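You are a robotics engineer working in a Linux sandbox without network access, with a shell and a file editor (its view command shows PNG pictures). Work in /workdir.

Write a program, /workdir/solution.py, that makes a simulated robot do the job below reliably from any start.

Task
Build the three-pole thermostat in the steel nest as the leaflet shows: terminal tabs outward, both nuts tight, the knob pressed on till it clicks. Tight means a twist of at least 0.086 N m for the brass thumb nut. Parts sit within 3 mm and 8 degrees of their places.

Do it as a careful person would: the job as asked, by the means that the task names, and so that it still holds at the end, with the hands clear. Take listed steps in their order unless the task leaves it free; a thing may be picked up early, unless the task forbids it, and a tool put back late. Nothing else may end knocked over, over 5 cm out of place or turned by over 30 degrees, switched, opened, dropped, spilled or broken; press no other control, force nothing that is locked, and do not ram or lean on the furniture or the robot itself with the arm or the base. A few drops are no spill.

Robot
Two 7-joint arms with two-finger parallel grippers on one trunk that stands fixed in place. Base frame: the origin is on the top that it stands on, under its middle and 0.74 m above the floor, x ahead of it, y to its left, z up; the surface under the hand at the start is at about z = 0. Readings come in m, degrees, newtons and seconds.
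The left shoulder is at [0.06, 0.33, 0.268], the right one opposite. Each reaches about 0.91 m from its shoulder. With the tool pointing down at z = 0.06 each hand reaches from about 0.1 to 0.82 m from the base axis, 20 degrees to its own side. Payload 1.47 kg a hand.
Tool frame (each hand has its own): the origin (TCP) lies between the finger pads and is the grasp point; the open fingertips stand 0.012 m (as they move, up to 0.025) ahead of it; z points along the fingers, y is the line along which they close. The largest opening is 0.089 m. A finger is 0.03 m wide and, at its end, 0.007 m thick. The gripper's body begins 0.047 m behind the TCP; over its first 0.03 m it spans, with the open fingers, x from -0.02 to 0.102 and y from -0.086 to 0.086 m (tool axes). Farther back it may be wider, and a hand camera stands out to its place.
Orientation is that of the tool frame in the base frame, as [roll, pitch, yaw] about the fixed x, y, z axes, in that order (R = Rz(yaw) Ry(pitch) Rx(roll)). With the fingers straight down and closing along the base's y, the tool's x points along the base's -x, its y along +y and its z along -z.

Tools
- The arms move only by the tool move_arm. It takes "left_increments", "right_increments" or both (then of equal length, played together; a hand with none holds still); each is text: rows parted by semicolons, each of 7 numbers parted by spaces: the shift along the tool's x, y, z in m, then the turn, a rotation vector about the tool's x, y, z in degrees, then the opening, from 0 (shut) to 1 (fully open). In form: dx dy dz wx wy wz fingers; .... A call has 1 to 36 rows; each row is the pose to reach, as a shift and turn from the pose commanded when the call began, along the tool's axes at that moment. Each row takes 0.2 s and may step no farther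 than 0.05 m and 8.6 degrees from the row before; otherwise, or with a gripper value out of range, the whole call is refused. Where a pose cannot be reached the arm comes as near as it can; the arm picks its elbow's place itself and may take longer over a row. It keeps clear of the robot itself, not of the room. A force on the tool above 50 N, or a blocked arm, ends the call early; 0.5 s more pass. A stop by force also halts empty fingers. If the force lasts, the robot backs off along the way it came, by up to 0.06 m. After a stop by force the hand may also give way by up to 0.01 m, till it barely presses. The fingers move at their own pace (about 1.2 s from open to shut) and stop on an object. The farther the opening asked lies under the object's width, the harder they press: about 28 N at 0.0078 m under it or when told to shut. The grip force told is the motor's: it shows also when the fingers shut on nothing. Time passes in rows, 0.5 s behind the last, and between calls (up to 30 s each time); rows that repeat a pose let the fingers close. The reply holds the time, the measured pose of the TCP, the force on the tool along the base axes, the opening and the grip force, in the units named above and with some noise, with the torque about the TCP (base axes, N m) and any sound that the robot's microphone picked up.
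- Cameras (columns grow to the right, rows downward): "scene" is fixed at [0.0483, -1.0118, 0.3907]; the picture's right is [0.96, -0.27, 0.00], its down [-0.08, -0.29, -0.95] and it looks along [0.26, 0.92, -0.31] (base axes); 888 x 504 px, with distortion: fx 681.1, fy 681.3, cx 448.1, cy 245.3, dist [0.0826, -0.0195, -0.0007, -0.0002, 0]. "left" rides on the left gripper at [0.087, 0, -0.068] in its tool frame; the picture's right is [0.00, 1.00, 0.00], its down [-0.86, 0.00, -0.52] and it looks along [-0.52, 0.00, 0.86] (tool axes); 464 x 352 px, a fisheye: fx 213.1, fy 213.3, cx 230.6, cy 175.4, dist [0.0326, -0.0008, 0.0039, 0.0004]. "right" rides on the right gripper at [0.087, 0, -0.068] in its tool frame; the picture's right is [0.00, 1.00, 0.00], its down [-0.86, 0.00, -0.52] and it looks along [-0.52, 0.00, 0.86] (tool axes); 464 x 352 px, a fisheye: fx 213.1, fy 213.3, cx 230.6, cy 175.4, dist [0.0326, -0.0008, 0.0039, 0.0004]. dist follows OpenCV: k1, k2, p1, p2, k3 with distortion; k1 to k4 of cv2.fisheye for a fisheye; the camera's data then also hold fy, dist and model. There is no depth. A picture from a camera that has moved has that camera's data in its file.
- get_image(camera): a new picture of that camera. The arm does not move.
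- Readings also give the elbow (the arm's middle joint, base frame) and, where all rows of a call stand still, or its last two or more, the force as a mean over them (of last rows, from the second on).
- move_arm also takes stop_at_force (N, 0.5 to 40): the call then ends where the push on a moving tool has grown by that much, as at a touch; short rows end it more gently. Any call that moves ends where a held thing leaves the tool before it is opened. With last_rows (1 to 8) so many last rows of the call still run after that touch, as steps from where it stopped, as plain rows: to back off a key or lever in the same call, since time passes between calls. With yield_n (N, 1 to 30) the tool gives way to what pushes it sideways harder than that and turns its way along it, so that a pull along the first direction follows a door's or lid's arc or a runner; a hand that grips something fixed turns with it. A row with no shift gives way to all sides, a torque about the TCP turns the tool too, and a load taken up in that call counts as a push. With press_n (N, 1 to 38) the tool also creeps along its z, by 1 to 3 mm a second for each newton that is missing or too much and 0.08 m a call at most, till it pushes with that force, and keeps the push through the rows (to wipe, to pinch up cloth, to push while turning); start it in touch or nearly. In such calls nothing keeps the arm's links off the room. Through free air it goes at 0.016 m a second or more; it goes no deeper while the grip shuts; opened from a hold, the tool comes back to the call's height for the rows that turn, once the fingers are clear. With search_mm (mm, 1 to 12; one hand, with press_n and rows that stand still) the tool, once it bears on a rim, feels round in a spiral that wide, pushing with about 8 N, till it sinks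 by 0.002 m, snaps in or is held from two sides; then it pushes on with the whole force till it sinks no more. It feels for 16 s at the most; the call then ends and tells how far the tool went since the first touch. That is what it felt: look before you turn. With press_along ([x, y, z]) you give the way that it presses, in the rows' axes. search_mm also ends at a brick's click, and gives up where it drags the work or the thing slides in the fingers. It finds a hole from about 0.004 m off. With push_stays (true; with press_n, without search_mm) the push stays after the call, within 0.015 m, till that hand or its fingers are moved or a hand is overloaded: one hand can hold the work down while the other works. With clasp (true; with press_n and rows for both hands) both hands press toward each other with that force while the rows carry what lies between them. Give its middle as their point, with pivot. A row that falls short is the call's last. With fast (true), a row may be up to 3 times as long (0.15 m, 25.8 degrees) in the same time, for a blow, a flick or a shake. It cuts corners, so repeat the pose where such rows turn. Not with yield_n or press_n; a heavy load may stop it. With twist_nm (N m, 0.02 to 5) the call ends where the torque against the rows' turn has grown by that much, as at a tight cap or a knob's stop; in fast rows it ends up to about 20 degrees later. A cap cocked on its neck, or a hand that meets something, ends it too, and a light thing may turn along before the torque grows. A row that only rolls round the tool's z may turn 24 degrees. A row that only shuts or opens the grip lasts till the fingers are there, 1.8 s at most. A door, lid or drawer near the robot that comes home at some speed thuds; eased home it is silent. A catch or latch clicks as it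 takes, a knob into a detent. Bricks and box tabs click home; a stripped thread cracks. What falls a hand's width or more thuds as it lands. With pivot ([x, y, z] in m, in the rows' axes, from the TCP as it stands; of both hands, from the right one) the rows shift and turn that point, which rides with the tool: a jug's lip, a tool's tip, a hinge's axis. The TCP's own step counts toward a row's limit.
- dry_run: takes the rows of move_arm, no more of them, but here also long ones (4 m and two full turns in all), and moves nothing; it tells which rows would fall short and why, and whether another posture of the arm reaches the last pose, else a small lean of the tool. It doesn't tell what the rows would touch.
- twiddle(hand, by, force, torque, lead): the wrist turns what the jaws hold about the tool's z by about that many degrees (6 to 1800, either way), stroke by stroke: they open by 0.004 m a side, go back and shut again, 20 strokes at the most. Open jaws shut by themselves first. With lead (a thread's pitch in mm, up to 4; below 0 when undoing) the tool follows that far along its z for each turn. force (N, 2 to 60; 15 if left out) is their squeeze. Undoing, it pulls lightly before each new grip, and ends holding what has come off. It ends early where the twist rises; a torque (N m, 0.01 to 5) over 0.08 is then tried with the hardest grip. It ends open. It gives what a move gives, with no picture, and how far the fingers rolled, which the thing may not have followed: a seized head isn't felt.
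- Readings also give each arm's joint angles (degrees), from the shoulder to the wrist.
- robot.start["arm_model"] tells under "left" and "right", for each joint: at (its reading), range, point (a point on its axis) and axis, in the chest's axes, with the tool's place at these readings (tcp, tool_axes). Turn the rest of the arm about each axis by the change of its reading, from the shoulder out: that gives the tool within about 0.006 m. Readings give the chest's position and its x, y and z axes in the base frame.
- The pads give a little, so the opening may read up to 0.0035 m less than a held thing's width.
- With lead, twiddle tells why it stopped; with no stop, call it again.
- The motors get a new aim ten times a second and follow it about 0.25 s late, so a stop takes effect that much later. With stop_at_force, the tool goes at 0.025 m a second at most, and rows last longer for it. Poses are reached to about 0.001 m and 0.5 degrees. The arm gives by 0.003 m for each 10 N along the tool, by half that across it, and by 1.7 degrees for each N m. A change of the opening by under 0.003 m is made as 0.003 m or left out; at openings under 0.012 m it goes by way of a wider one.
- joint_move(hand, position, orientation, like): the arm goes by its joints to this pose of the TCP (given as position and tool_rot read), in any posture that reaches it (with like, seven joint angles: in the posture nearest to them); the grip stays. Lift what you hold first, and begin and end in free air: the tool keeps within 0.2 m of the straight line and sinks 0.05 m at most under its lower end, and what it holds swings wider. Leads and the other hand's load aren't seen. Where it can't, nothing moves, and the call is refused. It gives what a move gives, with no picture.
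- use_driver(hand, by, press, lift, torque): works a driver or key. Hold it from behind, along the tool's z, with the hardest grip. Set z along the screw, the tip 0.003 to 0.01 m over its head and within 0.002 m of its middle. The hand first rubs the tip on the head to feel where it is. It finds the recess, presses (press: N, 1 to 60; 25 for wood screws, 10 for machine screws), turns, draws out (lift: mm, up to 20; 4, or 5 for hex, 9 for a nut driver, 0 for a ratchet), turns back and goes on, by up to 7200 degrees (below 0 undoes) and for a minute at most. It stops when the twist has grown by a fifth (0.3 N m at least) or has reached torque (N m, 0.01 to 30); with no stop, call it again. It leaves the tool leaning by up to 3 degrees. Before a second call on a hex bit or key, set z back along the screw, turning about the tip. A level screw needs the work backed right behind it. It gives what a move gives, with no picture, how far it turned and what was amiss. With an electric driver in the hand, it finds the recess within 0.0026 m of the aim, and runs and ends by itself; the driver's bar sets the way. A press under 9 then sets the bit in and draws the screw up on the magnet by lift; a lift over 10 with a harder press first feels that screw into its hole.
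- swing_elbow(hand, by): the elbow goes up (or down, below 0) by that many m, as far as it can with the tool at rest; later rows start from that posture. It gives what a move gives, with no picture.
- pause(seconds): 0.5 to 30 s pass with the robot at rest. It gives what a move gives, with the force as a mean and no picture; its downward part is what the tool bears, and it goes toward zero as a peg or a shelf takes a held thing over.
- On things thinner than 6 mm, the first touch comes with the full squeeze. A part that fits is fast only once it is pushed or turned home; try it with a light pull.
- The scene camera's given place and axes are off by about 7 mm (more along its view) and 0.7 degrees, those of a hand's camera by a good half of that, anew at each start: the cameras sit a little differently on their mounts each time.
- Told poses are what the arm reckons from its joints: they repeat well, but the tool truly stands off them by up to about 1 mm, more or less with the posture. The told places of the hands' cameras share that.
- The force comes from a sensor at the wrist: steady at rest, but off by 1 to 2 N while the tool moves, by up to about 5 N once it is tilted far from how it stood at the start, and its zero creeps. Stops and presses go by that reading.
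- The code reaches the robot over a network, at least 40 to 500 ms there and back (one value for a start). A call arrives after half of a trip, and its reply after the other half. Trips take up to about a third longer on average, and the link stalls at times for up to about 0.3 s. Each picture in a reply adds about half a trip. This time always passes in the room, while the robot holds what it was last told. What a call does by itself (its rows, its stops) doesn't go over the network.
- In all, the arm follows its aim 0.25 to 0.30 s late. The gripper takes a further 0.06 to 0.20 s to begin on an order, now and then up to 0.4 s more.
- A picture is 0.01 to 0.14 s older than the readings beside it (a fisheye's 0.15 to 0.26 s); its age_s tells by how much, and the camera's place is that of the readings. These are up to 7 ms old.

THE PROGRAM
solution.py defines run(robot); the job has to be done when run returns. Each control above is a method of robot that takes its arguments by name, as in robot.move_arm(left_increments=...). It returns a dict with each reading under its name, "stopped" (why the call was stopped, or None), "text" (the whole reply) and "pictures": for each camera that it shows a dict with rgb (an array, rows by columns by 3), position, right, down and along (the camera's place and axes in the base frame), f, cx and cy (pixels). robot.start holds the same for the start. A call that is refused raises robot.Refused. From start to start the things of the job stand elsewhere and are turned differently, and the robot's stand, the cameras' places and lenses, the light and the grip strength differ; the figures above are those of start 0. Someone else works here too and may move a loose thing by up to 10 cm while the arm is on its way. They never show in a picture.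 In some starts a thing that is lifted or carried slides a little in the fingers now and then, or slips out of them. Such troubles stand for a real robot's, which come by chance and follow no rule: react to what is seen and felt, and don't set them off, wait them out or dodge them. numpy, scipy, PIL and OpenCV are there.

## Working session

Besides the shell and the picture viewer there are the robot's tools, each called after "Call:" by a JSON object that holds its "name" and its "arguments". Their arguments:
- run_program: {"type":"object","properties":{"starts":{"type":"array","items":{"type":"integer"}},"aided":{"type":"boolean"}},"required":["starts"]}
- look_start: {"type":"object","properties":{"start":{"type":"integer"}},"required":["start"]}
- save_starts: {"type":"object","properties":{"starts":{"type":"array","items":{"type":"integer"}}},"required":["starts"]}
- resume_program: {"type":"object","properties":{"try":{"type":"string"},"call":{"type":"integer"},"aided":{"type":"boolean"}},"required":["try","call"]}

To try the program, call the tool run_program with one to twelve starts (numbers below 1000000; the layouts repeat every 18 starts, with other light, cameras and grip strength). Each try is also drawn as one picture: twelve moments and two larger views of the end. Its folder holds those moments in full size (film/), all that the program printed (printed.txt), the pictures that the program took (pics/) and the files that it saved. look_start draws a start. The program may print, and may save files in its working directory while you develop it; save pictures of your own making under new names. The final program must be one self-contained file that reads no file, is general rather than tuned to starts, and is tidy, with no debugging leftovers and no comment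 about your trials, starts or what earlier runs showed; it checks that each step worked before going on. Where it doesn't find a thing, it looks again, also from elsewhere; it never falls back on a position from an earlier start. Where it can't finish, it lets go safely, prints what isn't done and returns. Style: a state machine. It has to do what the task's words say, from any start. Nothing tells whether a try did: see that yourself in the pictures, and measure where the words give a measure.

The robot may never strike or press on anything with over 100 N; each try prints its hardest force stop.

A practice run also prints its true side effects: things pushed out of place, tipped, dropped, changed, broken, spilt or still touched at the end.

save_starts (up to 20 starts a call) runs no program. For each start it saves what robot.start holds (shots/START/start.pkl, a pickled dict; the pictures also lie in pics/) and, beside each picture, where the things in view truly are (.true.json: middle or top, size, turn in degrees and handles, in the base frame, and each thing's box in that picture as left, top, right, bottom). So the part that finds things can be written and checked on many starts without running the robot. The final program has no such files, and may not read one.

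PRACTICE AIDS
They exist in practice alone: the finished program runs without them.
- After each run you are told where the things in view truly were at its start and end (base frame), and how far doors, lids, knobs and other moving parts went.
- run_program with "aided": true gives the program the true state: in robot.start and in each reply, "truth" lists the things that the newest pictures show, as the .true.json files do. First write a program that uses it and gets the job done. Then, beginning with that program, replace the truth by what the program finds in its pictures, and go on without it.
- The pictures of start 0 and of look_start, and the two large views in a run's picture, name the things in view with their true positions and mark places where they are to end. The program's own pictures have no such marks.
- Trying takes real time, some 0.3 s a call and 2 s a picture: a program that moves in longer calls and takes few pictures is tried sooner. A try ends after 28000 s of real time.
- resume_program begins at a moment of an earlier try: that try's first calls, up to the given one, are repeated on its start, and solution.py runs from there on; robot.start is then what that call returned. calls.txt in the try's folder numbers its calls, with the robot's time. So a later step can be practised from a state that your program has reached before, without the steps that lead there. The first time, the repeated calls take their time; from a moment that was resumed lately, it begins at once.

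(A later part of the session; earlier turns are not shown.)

```bash
cd /workdir; ls; ls dev; wc -l dev/*.py; cat dev/build.py
```

```text
dev
pics
runs
shots
solution.py
start0
arm.py
base.py
base2.py
bench.py
build.py
cal0.pkl
dbg.py
devlog.py
exp1.py
exp2.py
exp3.py
exph.py
f1.py
f2.py
f3.py
f4.py
f5.py
find.py
fitgeo.py
furn.pkl
geo.py
kin.py
kinds.py
mont.py
nest.pkl
nests.pkl
old
old2
parts.py
space.py
steps.py
tools.py
truth.py
vis.py
   162 dev/arm.py
    27 dev/base.py
    40 dev/base2.py
   189 dev/bench.py
    13 dev/build.py
    19 dev/dbg.py
    18 dev/devlog.py
   120 dev/exp1.py
    24 dev/exp2.py
    23 dev/exp3.py
    48 dev/exph.py
    31 dev/f1.py
    38 dev/f2.py
    49 dev/f3.py
    43 dev/f4.py
    15 dev/f5.py
   204 dev/find.py
    81 dev/fitgeo.py
    38 dev/geo.py
   135 dev/kin.py
    13 dev/kinds.py
    15 dev/mont.py
   123 dev/parts.py
   115 dev/space.py
    45 dev/steps.py
    39 dev/tools.py
    15 dev/truth.py
   296 dev/vis.py
  1978 total
import sys,re
mods=sys.argv[1:]
imports=[];body=[]
for m in mods:
    lines=open(f'/workdir/dev/{m}.py').read().split('\n'); keep=[]
    for l in lines:
        if re.match(r'from \w+ import \*',l): continue
        if re.match(r'(import |from \S+ import )',l):
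            if l not in imports: imports.append(l)
            continue
        keep.append(l)
    body.append('\n'.join(keep).strip('\n'))
open('/workdir/solution.py','w').write('\n'.join(imports)+'\n\n'+'\n\n\n'.join(body)+'\n')
```

```bash
cd /workdir/dev; cat kin.py devlog.py vis.py
```

```text
import numpy as np
from scipy.spatial.transform import Rotation

X, Y, Z = np.eye(3)


def unit(v):
    return v / (np.linalg.norm(v, axis=-1, keepdims=True) + 1e-12)


def dot(a, b):
    return np.sum(a * b, axis=-1)


def wrap(degrees, period=360.0):
    return (degrees + period / 2) % period - period / 2


def rot(axis, degrees):
    """Rotation matrices about one axis, for one angle or an array of them."""
    k = np.cross(np.eye(3), axis)
    a = np.radians(degrees)[..., None, None]
    return np.eye(3) + np.sin(a) * k + (1 - np.cos(a)) * (k @ k)


def angle_about(axis, start, end):
    return np.degrees(np.arctan2(dot(np.cross(start, end), axis), dot(start, end)))


def frame(position=(0, 0, 0), yaw=0.0, rotation=None):
    T = np.eye(4)
    T[:3, :3] = rot(Z, yaw) if rotation is None else rotation
    T[:3, 3] = position
    return T


def inv(T):
    return frame(-T[:3, :3].T @ T[:3, 3], rotation=T[:3, :3].T)


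def apply(T, points):
    return np.asarray(points, float) @ T[:3, :3].T + T[:3, 3]


def from_twist(v):
    return frame(v[:3], rotation=Rotation.from_rotvec(v[3:], degrees=True).as_matrix())


def to_twist(T):
    return np.r_[T[:3, 3], Rotation.from_matrix(T[:3, :3]).as_rotvec(degrees=True)]


def yaw_of(T):
    return np.degrees(np.arctan2(T[1, 0] - T[0, 1], T[0, 0] + T[1, 1]))


def tilt_of(T):
    return np.degrees(np.arccos(np.clip(T[2, 2], -1, 1)))


def raised(T, height):
    return frame((0, 0, height)) @ T


def pointing_down(position, yaw, lean=0.0):
    """Tool pose with the camera on the side 'yaw'; a lean swings the fingertips to that side."""
    return frame(position, rotation=rot(Z, yaw) @ rot(X, 180.0) @ rot(Y, lean))


class Chain:
    """Forward and inverse kinematics of one arm."""

    def __init__(self, model, chest):
        self.limits = np.array(model["range"], float)
        self.axes = np.array(model["axis"], float)
        self.points = np.array(model["point"], float) * 1000 + chest
        self.tool = frame(np.array(model["tcp"]) * 1000 + chest, rotation=np.array(model["tool_axes"]).T)
        links = self.links(-np.array(model["at"], float))
        self.axes = np.round([T[:3, :3] @ a for T, a in zip(links, self.axes)])
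        self.points = np.array([apply(T, p) for T, p in zip(links, self.points)])
        self.tool = links[6] @ self.tool
        self.tool[:3, :3] = np.round(self.tool[:3, :3])
        self.shoulder = self.points[0]

    def links(self, q):
        """The motion of each link for joint angles q (one set or many)."""
        q = np.asarray(q, float)
        T, result = np.eye(4), []
        for j in range(7):
            step = np.zeros(q.shape[:-1] + (4, 4))
            step[..., :3, :3] = rot(self.axes[j], q[..., j])
            step[..., :3, 3] = self.points[j] - step[..., :3, :3] @ self.points[j]
            step[..., 3, 3] = 1
            T = T @ step
            result.append(T)
        return result

    def forward(self, q):
        return self.links(q)[6] @ self.tool

    def postures(self, T, rolls):
        """All joint sets that reach T with the last joint at one of the given angles."""
        a, S, E, W, F = self.axes, self.shoulder, self.points[3], self.points[4], self.points[6]
        G = T @ inv(self.tool)
        back = rot(a[6], -rolls)
        R6 = G[:3, :3] @ back
        reach = apply(G, F + back @ (W - F)) - S
        u, v = S - E, W - E
        cos_bend = (u @ u + v @ v - dot(reach, reach)) / (2 * np.linalg.norm(u) * np.linalg.norm(v))
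        bend = np.degrees(np.arccos(np.clip(cos_bend, -1, 1)))
        folded = angle_about(a[3], u, v)
        q4 = np.sign(angle_about(a[3], u, rot(a[3], 90.0) @ v)) * bend - folded
        q4 = wrap(q4 - 90) + 90
        R4 = rot(a[3], q4)
        e1 = unit(R4 @ v - u)
        e3 = np.cross(e1, a[3])
        forearm, pitch_axis, g1 = R4 @ a[4], R6 @ a[5], unit(reach)
        across = pitch_axis - dot(pitch_axis, g1)[:, None] * g1
        cos_swivel = -dot(forearm, e1) * dot(g1, pitch_axis) / (dot(forearm, e3) * np.linalg.norm(across, axis=1) + 1e-9)
        valid = (abs(cos_bend) < 1) & (abs(cos_swivel) < 1)
        sin_swivel = np.sqrt(np.clip(1 - cos_swivel ** 2, 0, 1))
        found = []
        for side in (1, -1):
            g3 = cos_swivel[:, None] * unit(across) + side * sin_swivel[:, None] * np.cross(g1, unit(across))
            Rs = np.stack([g1, np.cross(g3, g1), g3], -1) @ np.stack([e1, np.cross(e3, e1), e3], -2)
            M = np.swapaxes(Rs @ R4, 1, 2) @ R6
            q5 = angle_about(a[4], a[5], M @ a[5])
            q6 = -angle_about(a[5], a[4], a[4] @ M)
            for flip in (1, -1):
                q1 = np.degrees(np.arctan2(flip * Rs[:, 1, 2], flip * Rs[:, 0, 2])) * a[0, 2]
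                q2 = flip * np.degrees(np.arccos(np.clip(Rs[:, 2, 2], -1, 1))) * a[1, 1]
                q3 = np.degrees(np.arctan2(flip * Rs[:, 2, 1], -flip * Rs[:, 2, 0])) * a[2, 2]
                found.append(np.stack([q1, q2, q3, q4, q5, q6, rolls], -1)[valid])
        q = np.concatenate(found)
        return q[np.all((q > self.limits[:, 0] + 3) & (q < self.limits[:, 1] - 3), axis=1)]
from kin import *
import pickle, time, builtins
np.set_printoptions(precision=2,suppress=True,linewidth=220,legacy='1.25')
DEV=dict(count=0,calls=0,time=0.0,file=None,t0=time.time())
def log(*a):
    if DEV['file'] is None: return
    print('%4d %6.1f'%(DEV['calls'],DEV['time']),*['%.2f'%x if isinstance(x,float) else x for x in a],file=DEV['file'],flush=True)
def log_call(link,control,args):
    r=link.latest; DEV['calls']+=1; DEV['time']=r['time']
    h=args.get('hand') or ('left' if 'left_increments' in args else 'right')
    extra=[l[:150] for l in r['text'].split('\n') if l and not l.startswith(('left_','right_','chest','time','truth','left joints','right joints','stops so far'))]
    opt={k:v for k,v in args.items() if not k.endswith('increments') and k not in('hand','position','orientation','like')}
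    if extra or opt: log('      ~',control,opt,'z %.1f'%(r[h+'_position'][2]*1000),'F',r[h+'_wrist_force'],'w %.1f'%(r[h+'_gripper_width']*1000),extra)
def keep(view,name,**extra):
    if DEV['file'] is None: return
    DEV['count']+=1; DEV['calls']+=1
    d=dict(view.__dict__); d['rgb']=view.rgb.astype(np.uint8); d['hand']=[tuple(s) for s in view.hand]; d.update(extra); d['truth']=DEV.get('truth')
    pickle.dump(d,open('%03d_%s.pkl'%(DEV['count'],name),'wb')); log('      picture %03d_%s'%(DEV['count'],name))
from kin import *
import cv2
from collections import namedtuple

# Each material against the bench mat: log lightness, log red/green, log blue/green, then the spread of each.
TINTS = {
    "mat": (-0.05, 0.00, 0.00, 0.35, 0.05, 0.07), "blue": (0.05, -0.15, 0.88, 0.40, 0.15, 0.15),
    "yellow": (0.15, 0.48, -1.10, 0.30, 0.05, 0.35), "steel": (0.90, 0.21, 0.22, 0.30, 0.05, 0.07),
    "ceramic": (0.85, 0.28, 0.12, 0.25, 0.035, 0.04), "silver": (1.00, 0.26, 0.15, 0.30, 0.08, 0.11),
    "brass": (0.50, 0.37, -0.35, 0.40, 0.07, 0.26), "copper": (0.25, 0.66, -0.20, 0.40, 0.14, 0.20),
    "brown": (-0.25, 0.70, -0.25, 0.40, 0.12, 0.35), "black": (-0.80, 0.21, 0.18, 0.45, 0.08, 0.09),
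    "finger": (-0.80, 0.21, 0.18, 0.45, 0.08, 0.09), "hole": (-0.60, 0.28, 0.00, 0.60, 0.14, 0.30),
    "paper": (1.05, 0.26, 0.15, 0.30, 0.05, 0.07), "unknown": (0.0, 0.0, 0.0, 9.0, 9.0, 9.0),
}
MATERIALS = list(TINTS)
MAT, UNKNOWN = MATERIALS.index("mat"), MATERIALS.index("unknown")
TINT_MEAN, TINT_SPREAD = np.hsplit(np.array(list(TINTS.values()), np.float32), 2)
TO_TINT = np.array([[1 / 3, 1 / 3, 1 / 3], [1, -1, 0], [0, -1, 1]], np.float32)
PALETTE = np.exp(TINT_MEAN @ np.linalg.inv(TO_TINT).T) * (66, 78, 57)

Solid = namedtuple("Solid", "shape pose half material fillet")


def box(material, x, y, z, fillet=0.0):
    """A box from its three (low, high) ranges."""
    ranges = np.array([x, y, z], float)
    return Solid("box", frame(ranges.mean(1)), abs(ranges[:, 1] - ranges[:, 0]) / 2, MATERIALS.index(material), fillet)


def rod(material, diameter, start, end, fillet=0.0):
    start, end = np.array(start, float), np.array(end, float)
    turn = Rotation.align_vectors([unit(end - start)], [Z])[0].as_matrix()
    half = np.array([diameter, diameter, np.linalg.norm(end - start)]) / 2
    return Solid("rod", frame((start + end) / 2, rotation=turn), half, MATERIALS.index(material), fillet)


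def disc(material, diameter, z, x=0.0, y=0.0, fillet=0.0):
    half = np.array([diameter, diameter, z[1] - z[0]]) / 2
    return Solid("rod", frame((x, y, (z[0] + z[1]) / 2)), half, MATERIALS.index(material), fillet)


def ring(material, diameter, wire, centre):
    half = np.array([diameter + wire, diameter + wire, wire]) / 2
    return Solid("ring", frame(centre), half, MATERIALS.index(material), wire / 2)


def span(width, middle=0.0):
    return middle - width / 2, middle + width / 2


def placed(solids, T):
    return [s._replace(pose=T @ s.pose) for s in solids]


def surface(solids, spacing):
    """Points all over the solids."""
    clouds = [np.zeros((0, 3))]
    for solid in solids:
        h = solid.half
        ticks = [np.linspace(-1, 1, 2 + int(2 * size / spacing)) for size in h]
        grid = np.stack(np.meshgrid(*ticks), -1).reshape(-1, 3)
        if solid.shape == "ring":
            grid = grid[abs(grid[:, :2]).max(1) == 1]
        grid = grid[abs(grid).max(1) == 1]
        if solid.shape != "box":
            grid[:, :2] /= np.maximum(np.hypot(grid[:, 0], grid[:, 1]), 1)[:, None]
        clouds.append(apply(solid.pose, grid * h))
    return np.concatenate(clouds)


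def lowest(solids):
    return min(s.pose[2, 3] - abs(s.pose[2, :3]) @ s.half for s in solids)


def gaps(solids, points, most):
    """How far each point lies from the nearest of the solids (below zero inside), up to a most."""
    result = np.full(len(points), float(most))
    for solid in solids:
        R, h = solid.pose[:3, :3], solid.half
        offsets = points - solid.pose[:3, 3]
        near = np.flatnonzero(np.all(abs(offsets) < abs(R) @ h + most, axis=1))
        q = abs(offsets[near] @ R)
        q = q - h if solid.shape == "box" else np.stack([np.hypot(q[:, 0], q[:, 1]) - h[0], q[:, 2] - h[2]], -1)
        result[near] = np.minimum(result[near], np.linalg.norm(np.maximum(q, 0), axis=1) + np.minimum(q.max(1), 0))
    return result


def distance_to(solid, eye, rays):
    """How far each ray from the eye goes to the solid; infinite where it misses."""
    R, h = solid.pose[:3, :3], solid.half
    o, d = (eye - solid.pose[:3, 3]) @ R, rays @ R + 1e-12
    if solid.shape == "ring":
        far = -o[2] / d[:, 2]
        radial = unit((o + far[:, None] * d) * (1, 1, 0))
        normal = unit(np.cross(np.cross(Z, radial), d))
        miss = abs(dot(radial * (h[0] - h[2]) - o, normal))
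        return np.where((miss < h[2]) & (far > 0), far - h[2], np.inf)
    a, b = (-h - o) / d, (h - o) / d
    near, far = np.minimum(a, b), np.maximum(a, b)
    if solid.shape == "rod":
        flat = dot(d[:, :2], d[:, :2])
        middle = -(d[:, :2] @ o[:2]) / flat
        square = middle ** 2 - (o[:2] @ o[:2] - h[0] ** 2) / flat
        root = np.where(square > 0, np.sqrt(abs(square)), -np.inf)
        near[:, 0], far[:, 0] = middle - root, middle + root
    near, far = near.max(1), far.min(1)
    return np.where((near < far) & (near > 0), near, np.inf)


def cast(solids, eye, rays):
    """Distance, material and solid number of what each ray meets first (the bench top if nothing else)."""
    depth = np.where(rays[:, 2] < -1e-3, (-3.0 - eye[2]) / np.minimum(rays[:, 2], -1e-3), 1e5)
    material = np.where(depth < 1500, MAT, UNKNOWN)
    number = np.full(len(rays), -1)
    for i, solid in enumerate(solids):
        to_middle = solid.pose[:3, 3] - eye
        chosen = np.flatnonzero((rays @ to_middle) ** 2 > to_middle @ to_middle - solid.half @ solid.half)
        if len(chosen):
            d = distance_to(solid, eye, rays[chosen])
            nearer = d < depth[chosen]
            chosen = chosen[nearer]
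            depth[chosen], material[chosen], number[chosen] = d[nearer], solid.material, i
    return depth, material, number


def silhouette(solid, eye, spacing):
    """Points of the solid's outline as seen from the eye, and their outward normals."""
    R = solid.pose[:3, :3]
    o, h = (eye - solid.pose[:3, 3]) @ R, np.maximum(solid.half - solid.fillet, 0)

    def along(half):
        n = max(1, int(round(2 * half / spacing)))
        return ((np.arange(n) + 0.5) / n * 2 - 1)[:, None] * half

    pieces = []
    if solid.shape == "box":
        for k in range(3):
            i, j, e = (k + 1) % 3, (k + 2) % 3, np.eye(3)
            for si in (1, -1):
                for sj in (1, -1):
                    if (si * o[i] > h[i]) != (sj * o[j] > h[j]) and h[k] > 0.3:
                        points = si * h[i] * e[i] + sj * h[j] * e[j] + along(h[k]) * e[k]
                        pieces.append((points, e[k], si * e[i] + sj * e[j]))
    else:
        angles = along(np.pi * h[0])[:, 0] / h[0]
        radial = np.stack([np.cos(angles), np.sin(angles), 0 * angles], -1)
        for side in (1, -1):
            if solid.shape == "ring":
                tangents = np.cross(Z, radial)
                pieces.append((radial * h[0], tangents, side * np.cross(tangents, radial * h[0] - o)))
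                continue
            rim = radial[(side * o[2] > h[2]) != (radial @ o > h[0])]
            pieces.append((rim * h[0] + side * h[2] * Z, np.cross(Z, rim), rim + side * Z))
            if np.hypot(o[0], o[1]) > 1.2 * h[0] and h[2] > 0.3:
                angle = np.arctan2(o[1], o[0]) + side * np.arccos(h[0] / np.hypot(o[0], o[1]))
                out = np.array([np.cos(angle), np.sin(angle), 0])
                pieces.append((out * h[0] + along(h[2]) * Z, Z, out))
    points, normals = [np.zeros((0, 3))], [np.zeros((0, 3))]
    for p, tangent, outward in pieces:
        n = unit(np.cross(tangent, p - o))
        n *= np.sign(dot(n, outward))[:, None]
        points.append(p + solid.fillet * n)
        normals.append(n)
    return apply(solid.pose, np.concatenate(points)), np.concatenate(normals) @ R.T


class View:
    """A picture of a hand's fisheye camera, with the camera's pose and the hand's own solids."""

    def __init__(self, picture, tool, mount, hand):
        self.rgb = np.asarray(picture["rgb"], np.float32)
        self.focal = np.array([picture["f"], picture["fy"]], float)
        self.centre = np.array([picture["cx"], picture["cy"]], float)
        self.dist = np.array(picture["dist"], float)
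        self.tool, self.pose, self.hand = tool, tool @ mount, placed(hand, tool)

    @property
    def eye(self):
        return self.pose[:3, 3]

    def bent(self, angle):
        t, d = angle ** 2, self.dist
        return angle * (1 + t * (d[0] + t * (d[1] + t * (d[2] + t * d[3]))))

    def project(self, points):
        """Pixels of the points, and which of them lie in the picture."""
        q = (points - self.eye) @ self.pose[:3, :3]
        radius = np.hypot(q[..., 0], q[..., 1]) + 1e-9
        angle = np.arctan2(radius, q[..., 2])
        scale = self.bent(np.minimum(angle, 1.5)) / radius
        u, v = (q[..., k] * scale * self.focal[k] + self.centre[k] for k in (0, 1))
        height, width = self.rgb.shape[:2]
        return np.stack([u, v], -1), (u > 1) & (u < width - 2) & (v > 1) & (v < height - 2) & (angle < 1.05)

    def rays(self, stride):
        """The direction of every so many pixels."""
        v, u = np.mgrid[:self.rgb.shape[0]:stride, :self.rgb.shape[1]:stride]
        plane = (np.stack([u, v], -1) + (stride - 1) / 2 - self.centre) / self.focal
        angles = np.linspace(0, 1.5, 60)
        angle = np.interp(np.linalg.norm(plane, axis=-1), self.bent(angles), angles)[..., None]
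        return np.concatenate([unit(plane) * np.sin(angle), np.cos(angle)], -1) @ self.pose[:3, :3].T

    def sample(self, points):
        """Colours at a two-dimensional array of points."""
        return cv2.remap(self.rgb, self.project(points)[0].astype(np.float32), None, cv2.INTER_LINEAR)


Edges = namedtuple("Edges", "point normal pixel step solid")


def visible_edges(view, solids, others=(), spacing=2.0):
    """Outline points of the solids that the view shows between two unlike materials."""
    eye, scene = view.eye, list(solids) + list(others) + view.hand
    pixel = np.linalg.norm(solids[0].pose[:3, 3] - eye) / view.focal[0]
    pieces = [silhouette(s, eye, spacing * pixel) for s in solids]
    point, normal = (np.concatenate([p[k] for p in pieces]) for k in (0, 1))
    number = np.concatenate([np.full(len(p[0]), i) for i, p in enumerate(pieces)])
    own = np.array([s.material for s in solids])[number]
    slack = np.array([0.42 * s.fillet * (s.shape != "ring") for s in solids])[number]
    size = np.linalg.norm(point - eye, axis=1) / view.focal[0]
    offsets = np.stack([-1.5 * size, -0.4 * size, 0.4 * size + slack, 2.0 * size + slack])
    probes = point + offsets[..., None] * normal
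    depth, material, _ = (a.reshape(4, -1) for a in cast(scene, eye, unit(probes - eye).reshape(-1, 3)))
    reach = size * view.focal[0]
    keep = (material[0] == own) & (material[1] == own) & (material[2] == material[3]) & (material[2] != own)
    keep &= (depth[2] > reach - 2.5 - 3 * size) & (depth[1] < reach + 6) & (material[2] != UNKNOWN) & (own != UNKNOWN)
    keep &= view.project(probes[3])[1] & view.project(probes[0])[1]
    step = PALETTE[material[2]] - PALETTE[own]
    keep &= np.linalg.norm(step, axis=1) > 20
    return Edges(point[keep], normal[keep], size[keep], step[keep], number[keep])


def measure(view, edges, reach):
    """For each edge point: how many pixels outward the picture has that edge, and how clearly."""
    if not len(edges.point):
        return np.zeros(0), np.zeros(0)
    offsets = np.arange(-reach - 3, reach + 3.1, 0.5)
    line = edges.point[:, None] + offsets[:, None] * (edges.normal * edges.pixel[:, None])[:, None]
    sideways = (np.cross(edges.normal, unit(edges.point - view.eye)) * edges.pixel[:, None])[:, None]
    profile = sum(view.sample(line + k * sideways) for k in (-1, 0, 1)) / 3
    x = np.arange(-4, 5) * 0.5
    kernel = x * np.exp(-x ** 2 / (2 * 0.7 ** 2))
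    kernel = (kernel / (kernel @ x))[None].astype(np.float32)
    slope = cv2.filter2D(profile, -1, kernel)[:, 5:-5]
    sharp = np.linalg.norm(cv2.filter2D((profile / 255) ** 1.6, -1, kernel)[:, 5:-5], axis=-1)
    offsets, level = offsets[5:-5], profile[:, 5:-5].mean(-1)
    strength = np.linalg.norm(slope, axis=-1)
    agreement = dot(unit(stretch_hue(slope)), unit(stretch_hue(edges.step))[:, None])
    clarity = strength / (8 + 0.08 * level) * np.clip(0.6 + 0.8 * agreement, 0, 1)
    score = np.sqrt(clarity) * np.exp(-0.5 * (offsets / (0.8 * reach)) ** 2)
    peak = (strength[:, 1:-1] >= strength[:, :-2]) & (strength[:, 1:-1] > strength[:, 2:])
    rows, best = np.arange(len(score)), 1 + np.argmax(score[:, 1:-1] * peak, axis=1)
    weight = np.clip(clarity[rows, best] - 0.2, 0, 1) * peak[rows, best - 1]
    near = np.clip(best[:, None] + np.arange(-1, 2), 1, len(offsets) - 2)
    best = near[rows, np.argmax(sharp[rows[:, None], near], axis=1)]
    left, middle, right = (sharp[rows, best + k] for k in (-1, 0, 1))
    shift = np.clip(0.5 * (left - right) / np.minimum(left - 2 * middle + right, -1e-9), -1, 1)
    return offsets[best] + 0.5 * shift, weight


def stretch_hue(colours):
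    return 3 * colours - 2 * colours.mean(-1, keepdims=True)


Fit = namedtuple("Fit", "pose quality count")


def leverage(edges, about):
    """How many pixels each edge point moves for a twist (mm, degrees) in the frame 'about'."""
    normal, arm = edges.normal @ about[:3, :3], apply(inv(about), edges.point)
    return np.hstack([normal, np.radians(np.cross(arm, normal))]) / edges.pixel[:, None]


def robust_step(lever, offset, weight, slack, so_far, scale):
    """The step that best explains the offsets, held toward the start by the slack of each unknown."""
    stiffness, step = 1 / np.square(slack), np.zeros(len(slack))
    for _ in range(8):
        w = weight / (1 + ((offset - lever @ step) / scale) ** 2) / 0.5
        step = np.linalg.solve(lever.T @ (lever * w[:, None]) + np.diag(stiffness),
                               lever.T @ (w * offset) - stiffness * so_far)
    return step


def fit(views, solids, pose, slack, others=(), about=None, reaches=(9, 6, 4, 3, 2, 2)):
    """Move a model, by a twist in the frame 'about', till its outline lies on the pictures' edges."""
    about = frame(pose[:3, 3]) if about is None else about
    local, twist = inv(about) @ pose, np.zeros(6)
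    for reach in reaches:
        moved = about @ from_twist(twist)
        edges = [visible_edges(view, placed(solids, moved @ local), others) for view in views]
        offset, weight = np.hstack([measure(view, e, reach) for view, e in zip(views, edges)])
        lever = np.vstack([leverage(e, moved) for e in edges])
        step = robust_step(lever, offset, weight, slack, twist, 0.25 * reach)
        twist += step
    matched = (weight > 0.1) & (abs(offset - lever @ step) < 1.0)
    return Fit(about @ from_twist(twist) @ local, matched.sum() / max(len(matched), 1), matched.sum())
```

```bash
cd /workdir/dev; cat parts.py find.py kinds.py
```

```text
from vis import *
from itertools import product

SIDES = (1, -1)
NEST_TOP, BODY_TOP, POCKET_FLOOR, PILLAR_TOP, STUD_TOP = 12.0, 15.0, 8.0, 62.0, 72.0
PITCH, PILLAR_X, TRAY_FLOOR = 19.0, 35.0, 4.0


def hole(diameter, z, x=0.0):
    return disc("hole", diameter, (z, z + 0.02), x)


def nest_model():
    solids = [box("steel", span(128), span(89.1), (10, 12), 0.9), box("unknown", span(127.9), span(89), (0, 11))]
    for x, y in product(SIDES, SIDES):
        solids += [box("black", (27.5 * x, 47.5 * x), (27.4 * y, 33.5 * y), (12, 19.1), 1.45),
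                   box("black", (41.4 * x, 47.5 * x), (13.5 * y, 33.5 * y), (12, 19.1), 1.45),
                   disc("black", 7, (12, 13), 57 * x, 37 * y)]
    return solids


def tray_model(material, length, width):
    x, y = length / 2, width / 2
    return [box(material, span(length - 2), span(width - 2), (0, TRAY_FLOOR)),
            *(box(material, span(length), (s * y, s * (y - 8)), (0, 14), 1.9) for s in SIDES),
            *(box(material, (s * x, s * (x - 8)), span(width), (0, 14), 1.9) for s in SIDES)]


def body_model():
    solids = [box("ceramic", span(82), span(54), (14.9, 15)), box("unknown", span(81.9), span(53.9), (0, 14.9))]
    for x in (-PITCH, 0, PITCH):
        solids += [box("hole", span(10.6, x), span(10.6, PITCH * y), (15, 15.02)) for y in SIDES]
        solids += [box("hole", span(12.6, x), span(14.6), (15, 15.02))]
    for x in (-PILLAR_X, PILLAR_X):
        solids += [disc("steel", 8.5, (15, 60.8), x), disc("steel", 5, (60.8, STUD_TOP), x, fillet=0.8)]
    return solids


def terminal_model():
    return [box("brass", span(9.4), span(9.4), (0, 17.8), 1.2), box("brass", span(6.1), (-14.9, -4), (7.8, 8.6)),
            disc("silver", 4.4, (17.5, 18.2))]


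def bridge_model():
    return [box("brown", span(12), span(14), (0, 30.8), 1.3), box("copper", span(7.9), span(45.8), (19.5, 20.5)),
            *(disc("silver", 4.6, (20.5, 21), y=PITCH * y) for y in SIDES)]


def yoke_model():
    return [box("steel", span(86), span(24), (0, 8.8), 0.3), hole(17, 8.8), *(hole(9.8, 8.8, 35 * x) for x in SIDES)]


def capsule_model():
    return [disc("steel", 32.1, (4, 13.3), fillet=0.5), disc("brass", 8, (13.3, 16.3), fillet=0.5),
            disc("unknown", 15, (0, 4)), ring("copper", 93.8, 2.6, (0, 0, 7.2)),
            rod("copper", 4.6, (-25.3, 50.6, 8), (25, 50.6, 8), 0.5), rod("copper", 1.8, (0.7, 16, 6), (3, 45, 6))]


def bracket_model():
    return [box("steel", span(86), span(39.6), (6, 8), 0.3), disc("brass", 12.8, (8, 14)),
            disc("brass", 6.1, (14, 31.5), fillet=0.5), *(hole(5.9, 8, 35 * x) for x in SIDES),
            *(box("unknown", span(85.8), (18 * y, 19.7 * y), (0, 6)) for y in SIDES)]


def nut_model():
    return [disc("brass", 15.3, (0, 9.8), fillet=0.3), hole(5.7, 9.8)]


def knob_model():
    return [disc("black", 40.3, (0, 2.5), fillet=0.3), disc("black", 28.2, (2.5, 18.3), fillet=1.4),
            disc("steel", 20.1, (17.5, 19))]


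def fingertip(opening):
    """How far the fingertips stand ahead of the TCP."""
    return np.sqrt(55 ** 2 - (opening / 2 - 9) ** 2) - 30.04


def finger_model(opening):
    end, solids = fingertip(opening) - 2.0, []
    for s in SIDES:
        y = opening / 2
        solids += [box("finger", span(28.2), (s * y, s * (y + 3)), (end - 37, end + 0.76), 0.2),
                   box("finger", span(33), (s * (y + 1.54), s * (y + 7.14)), (end - 38, end), 0.5),
                   box("finger", span(17.6), (s * (y + 4), s * (y + 14)), (end - 40, end - 9.6), 0.5)]
    return solids


def knuckle_model(opening):
    inner, end = opening / 2 - (5 if opening > 60 else 0), fingertip(opening) - 33
    return [box("unknown", (-40, 38), span(150), (-150, -47)),
            *(box("unknown", span(34), (s * inner, s * (opening / 2 + 45)), (-60, end)) for s in SIDES)]


def hand_volume(opening):
    """The room that the gripper and its camera take up, in the tool's frame."""
    end, y, reach = fingertip(opening) - 1, opening / 2, max(opening / 2 + 42, 58)
    layers = ((16.5, 7.2, 0), (8.8, 14, 8.6), (12, 24, 22), (17.5, reach - y, 33))
    fingers = [box("finger", span(2 * x), (s * y, s * (y + thick)), (-48, end - back))
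               for x, thick, back in layers for s in SIDES]
    return fingers + [box("finger", span(40), span(2 * reach), (-77, -47)), box("finger", (20, 104), span(36), (-125, -47)),
                      box("finger", span(80), span(124), (-150, -77)), disc("finger", 96, (-250, -150))]


def stand_model(shoulders):
    """The camera mast between the arms, and the arms' columns."""
    solids = [disc("unknown", 96, (0, 50)), box("unknown", (-110, 58), span(64), (60, 115)),
              rod("unknown", 46, (0, 0, 100), (-130, 0, 800))]
    for x, y, z in shoulders:
        solids += [disc("unknown", 130, (0, 12), x, y), disc("unknown", 108, (12, 170), x, y),
                   disc("unknown", 160, (170, z + 60), x, y)]
    return solids


def leaflet_model():
    """The leaning leaflet and its foot; the origin is the middle of its lower edge."""
    sheet = placed([box("paper", span(420), (0, 300), (-4, 0))], frame(rotation=rot(X, 55.0)))
    return sheet + [box("unknown", span(420), (3, 190), (0, 4)), box("unknown", span(200), (150, 175), (0, 230))]


def board_model():
    """The board behind the leaflet, in the nest's frame."""
    return [box("unknown", span(1400), (430, 445), (0, 440))]
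from parts import *
from dataclasses import dataclass
from functools import cached_property
from scipy import ndimage

FLOOR = -1
SURE = 0.62


class Probes:
    """Groups of points, each with the material that a picture should show there and a weight."""

    def __init__(self, groups):
        points, materials, weights = zip(*groups)
        self.groups, self.points = groups, np.concatenate(points)
        self.sizes = np.array([len(p) for p in points])
        self.starts = np.cumsum(self.sizes) - self.sizes
        self.material = np.repeat(materials, self.sizes)
        self.weights = np.array(weights) / sum(weights)

    def fewer(self, stride):
        return Probes([(points[::stride], material, weight) for points, material, weight in self.groups])

    def score(self, likeness, seen):
        """From 0 to 1, how well all groups are borne out; what is out of sight counts as doubtful."""
        share = np.add.reduceat(np.where(seen, likeness, 0.35), self.starts, axis=-1) / self.sizes
        return np.exp(np.log(0.06 + 0.94 * share) @ self.weights)


def thinned(points, count):
    return points[np.random.default_rng(0).permutation(len(points))[:count]]


def probes_from_above(solids):
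    """Probes on the faces that the solids turn upward, the largest first, and on the floor all round them."""
    radius = np.linalg.norm(surface(solids, 5)[:, :2], axis=1).max() + 10
    ticks, cell = np.linspace(-radius, radius, 120, retstep=True)
    grid = np.stack([*np.meshgrid(ticks, ticks), np.full((120, 120), 10.0)], -1)
    eye = np.array([0, 0, 4000.0])
    rays = unit(grid - eye).reshape(-1, 3)
    depth, _, number = cast(solids, eye, rays)
    points, number = (eye + depth[:, None] * rays).reshape(grid.shape), number.reshape(120, 120)
    faces = []
    for i, solid in enumerate(solids):
        inset = ndimage.distance_transform_edt(number == i) * cell
        area = np.sum(number == i) * cell ** 2
        if solid.material != UNKNOWN and area > 35:
            face = points[inset > min(2.0, 0.45 * inset.max())]
            faces.append((thinned(face, int(np.clip(0.8 * area ** 0.5, 4, 30))), solid.material, area ** 0.4))
    away, (rows, columns) = ndimage.distance_transform_edt(number < 0, return_indices=True)
    points[..., 2] = points[rows, columns, 2]
    halo = points[(away * cell > 4.5) & (away * cell < 8.5)]
    sectors = np.array_split(halo[np.argsort(np.arctan2(halo[:, 1], halo[:, 0]))], 6)
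    weight = sum(face[2] for face in faces) / 7
    return Probes(sorted(faces, key=lambda face: -face[2]) + [(thinned(s, 8), FLOOR, weight) for s in sectors])


class Kind:
    """One sort of thing. It looks the same when turned by 'period' degrees (0: by any angle)."""

    def __init__(self, name, solids, period, count=1, home="mat"):
        self.name, self.solids, self.period, self.count = name, solids, period, count
        self.home = MATERIALS.index(home)
        self.cloud = surface(solids, 4.0)
        self.radius = np.linalg.norm(self.cloud[:, :2], axis=1).max()
        self.height = self.cloud[:, 2].max()

    @cached_property
    def probes(self):
        return probes_from_above(self.solids)


@dataclass(eq=False)
class Thing:
    """A thing at its place; 'score' tells how surely it was seen there and 'pixel' how finely."""
    kind: Kind
    pose: np.ndarray
    score: float = 1.0
    pixel: float = 0.0

    @property
    def place(self):
        return self.pose[:3, 3]

    @property
    def solids(self):
        return placed(self.kind.solids, self.pose)

    @property
    def cloud(self):
        return apply(self.pose, self.kind.cloud)


def solids_of(things):
    return [solid for thing in things for solid in thing.solids]


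def floor_under(places, trays):
    """The height and material of what bears a thing at each place."""
    height, material = np.zeros(places.shape[:-1]), np.full(places.shape[:-1], MAT)
    for tray in trays:
        bottom = tray.kind.solids[0]
        inside = np.all(abs(apply(inv(tray.pose), places)[..., :2]) < bottom.half[:2], axis=-1)
        height[inside], material[inside] = TRAY_FLOOR, bottom.material
    return height, material


class Scan:
    """A view told apart into materials, less the pixels that known solids cover."""

    def __init__(self, view, known):
        self.view, self.rays = view, view.rays(2)
        self.free = np.ones(view.rgb.shape[:2], bool)
        self.cover(view.hand + known)
        colours = view.rgb[::2, ::2][(self.rays[..., 2] < -0.6) & self.free[::2, ::2]]
        green = colours[colours[:, 1] > 1.08 * colours[:, [0, 2]].max(1)]
        mat = np.median(green, axis=0) if len(green) > 200 else PALETTE[MAT] - 6
        tint = np.log((cv2.GaussianBlur(view.rgb, (0, 0), 0.6) + 6) / (mat + 6)).astype(np.float32) @ TO_TINT.T
        misfit = np.stack([np.sum(((tint - m) / s) ** 2, -1) for m, s in zip(TINT_MEAN, TINT_SPREAD)])
        misfit[UNKNOWN] = 14
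        likeness = np.exp(-0.25 * (misfit - misfit.min(0)))
        self.likeness = np.array([(layer + cv2.dilate(layer, np.ones((3, 3)))) / 2 for layer in likeness])

    def cover(self, solids):
        hit = cast(solids, self.view.eye, self.rays.reshape(-1, 3))[2].reshape(self.rays.shape[:2]) >= 0
        self.free &= cv2.resize(hit.astype(np.uint8), self.free.shape[::-1], interpolation=cv2.INTER_NEAREST) == 0

    def read(self, points, material):
        """How much the points look like their materials, and which of them are seen at all."""
        pixels, inside = self.view.project(points)
        u, v = (np.where(inside, pixels[..., k] + 0.5, 0).astype(int) for k in (0, 1))
        return self.likeness[material, v, u], inside & self.free[v, u]

    def shows(self, points, reach):
        """Which of the points lie in plain view, steeply below the camera and within the reach."""
        offsets = points - self.view.eye
        distance = np.linalg.norm(offsets, axis=-1)
        return self.read(points, MAT)[1] & (distance < reach) & (offsets[..., 2] < -0.55 * distance)

    def scores(self, probes, places, yaw, floors):
        """How well the probes are borne out at each of the places."""
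        points, halo = places[:, None] + probes.points @ rot(Z, yaw).T, probes.material == FLOOR
        likeness, seen = self.read(points, np.where(halo, floors[:, None], probes.material))
        points[..., 2] = places[:, 2:]
        low, low_seen = self.read(points[:, halo], floors[:, None])
        likeness[:, halo] = np.maximum(likeness[:, halo] * seen[:, halo], low * low_seen)
        seen[:, halo] &= low_seen
        return probes.score(likeness, seen)

    def colour(self, thing, trays):
        """How well the colours bear out a thing; one away from where its kind is kept counts less."""
        floors = floor_under(thing.place[None], trays)[1]
        score = self.scores(thing.kind.probes, thing.place[None], yaw_of(thing.pose), floors)[0]
        return score * (1 if floors[0] == thing.kind.home else 0.85)

    def candidates(self, kind, trays, reach):
        """Poses where the colours suit the kind, the likeliest first."""
        (face, material, _), eye = kind.probes.groups[0], self.view.eye
        step, radius = np.clip(kind.radius / 10, 1.8, 6), min(reach, 1.5 * eye[2])
        ticks = np.arange(-radius, radius, step)
        grid = np.stack([*np.meshgrid(ticks + eye[0], ticks + eye[1]), np.zeros((len(ticks),) * 2)], -1)
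        grid[..., 2], floors = floor_under(grid, trays)
        likeness, seen = self.read(grid + Z * face[0, 2], material)
        size = 2 * int(np.linalg.norm(face[:, :2], axis=1).min() / step) + 1
        chosen = cv2.dilate((seen & (likeness > 0.5)).astype(np.uint8), np.ones((size, size))) > 0
        chosen[chosen] = self.shows(grid[chosen] + Z * face[0, 2], reach)
        places, floors = grid[chosen], floors[chosen]
        yaws = np.arange(0, max(kind.period, 1), 10 if kind.radius > 30 else 15, dtype=float)
        for probes, stride, most in ((kind.probes.fewer(3), 2, 120 * kind.count), (kind.probes, 1, None)):
            if not len(places):
                return []
            scores = np.array([self.scores(probes, places, yaw, floors) for yaw in yaws[::stride]])
            order = np.argsort(-scores.max(0))[:most]
            places, floors, scores = places[order], floors[order], scores[:, order]
        best, found = scores.max(0), []
        while best.max() > 0.45 and len(found) < kind.count + 2:
            i = np.argmax(best)
            found.append(frame(places[i], yaws[np.argmax(scores[:, i])]))
            best[np.linalg.norm(places - places[i], axis=1) < 0.8 * kind.radius + 6] = 0
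        return found

    def examine(self, kind, pose, trays):
        """The thing of this kind that best fits the picture near the pose, scored by its colours and outline."""
        pixel = np.linalg.norm(pose[:3, 3] - self.view.eye) / self.view.focal[0]
        wide = np.clip(kind.radius / 8 / pixel, 3, 10)
        found = fit([self.view], kind.solids, pose, (3, 3, 0.01, 0.01, 0.01, 6 if kind.period else 0.01),
                    solids_of(trays), reaches=(round(wide), round(0.6 * wide + 1), 3, 2))
        thing = Thing(kind, found.pose, pixel=pixel)
        thing.score = self.colour(thing, trays) ** 0.65 * found.quality ** 0.35
        thing.info = round(self.colour(thing, trays), 2), round(found.quality, 2), int(found.count)  #dev
        return thing

    def things(self, kinds, trays, reach):
        """The things of these kinds that the view shows; the surest claims its pixels first."""
        found, accepted = [], []
        for kind in kinds:
            found += [self.examine(kind, pose, trays) for pose in self.candidates(kind, trays, reach)]
        self.rejected = found  #dev
        colours = [self.colour(thing, trays) for thing in found]
        for thing, colour in sorted(zip(found, colours), key=lambda pair: -pair[0].score * pair[0].kind.radius ** 0.08):
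            if thing.score > SURE and self.colour(thing, trays) > 0.8 * colour:
                accepted.append(thing)
                self.cover(thing.solids[1:] if thing.kind.name.endswith("tray") else thing.solids)
        return accepted
from find import *

NEST = Kind("nest", nest_model(), 180)
TRAYS = Kind("blue tray", tray_model("blue", 168, 134), 180), Kind("yellow tray", tray_model("yellow", 168, 114), 180)
BODY = Kind("body", body_model(), 180)
TERMINAL = Kind("terminal", terminal_model(), 360, 6, "blue")
BRIDGE = Kind("bridge", bridge_model(), 180, 3, "yellow")
YOKE = Kind("yoke", yoke_model(), 180)
CAPSULE = Kind("capsule", capsule_model(), 360)
BRACKET = Kind("bracket", bracket_model(), 180)
NUT = Kind("nut", nut_model(), 0, 2)
KNOB = Kind("knob", knob_model(), 0)
PARTS = (BODY, TERMINAL, BRIDGE, YOKE, CAPSULE, BRACKET, NUT, KNOB)
```

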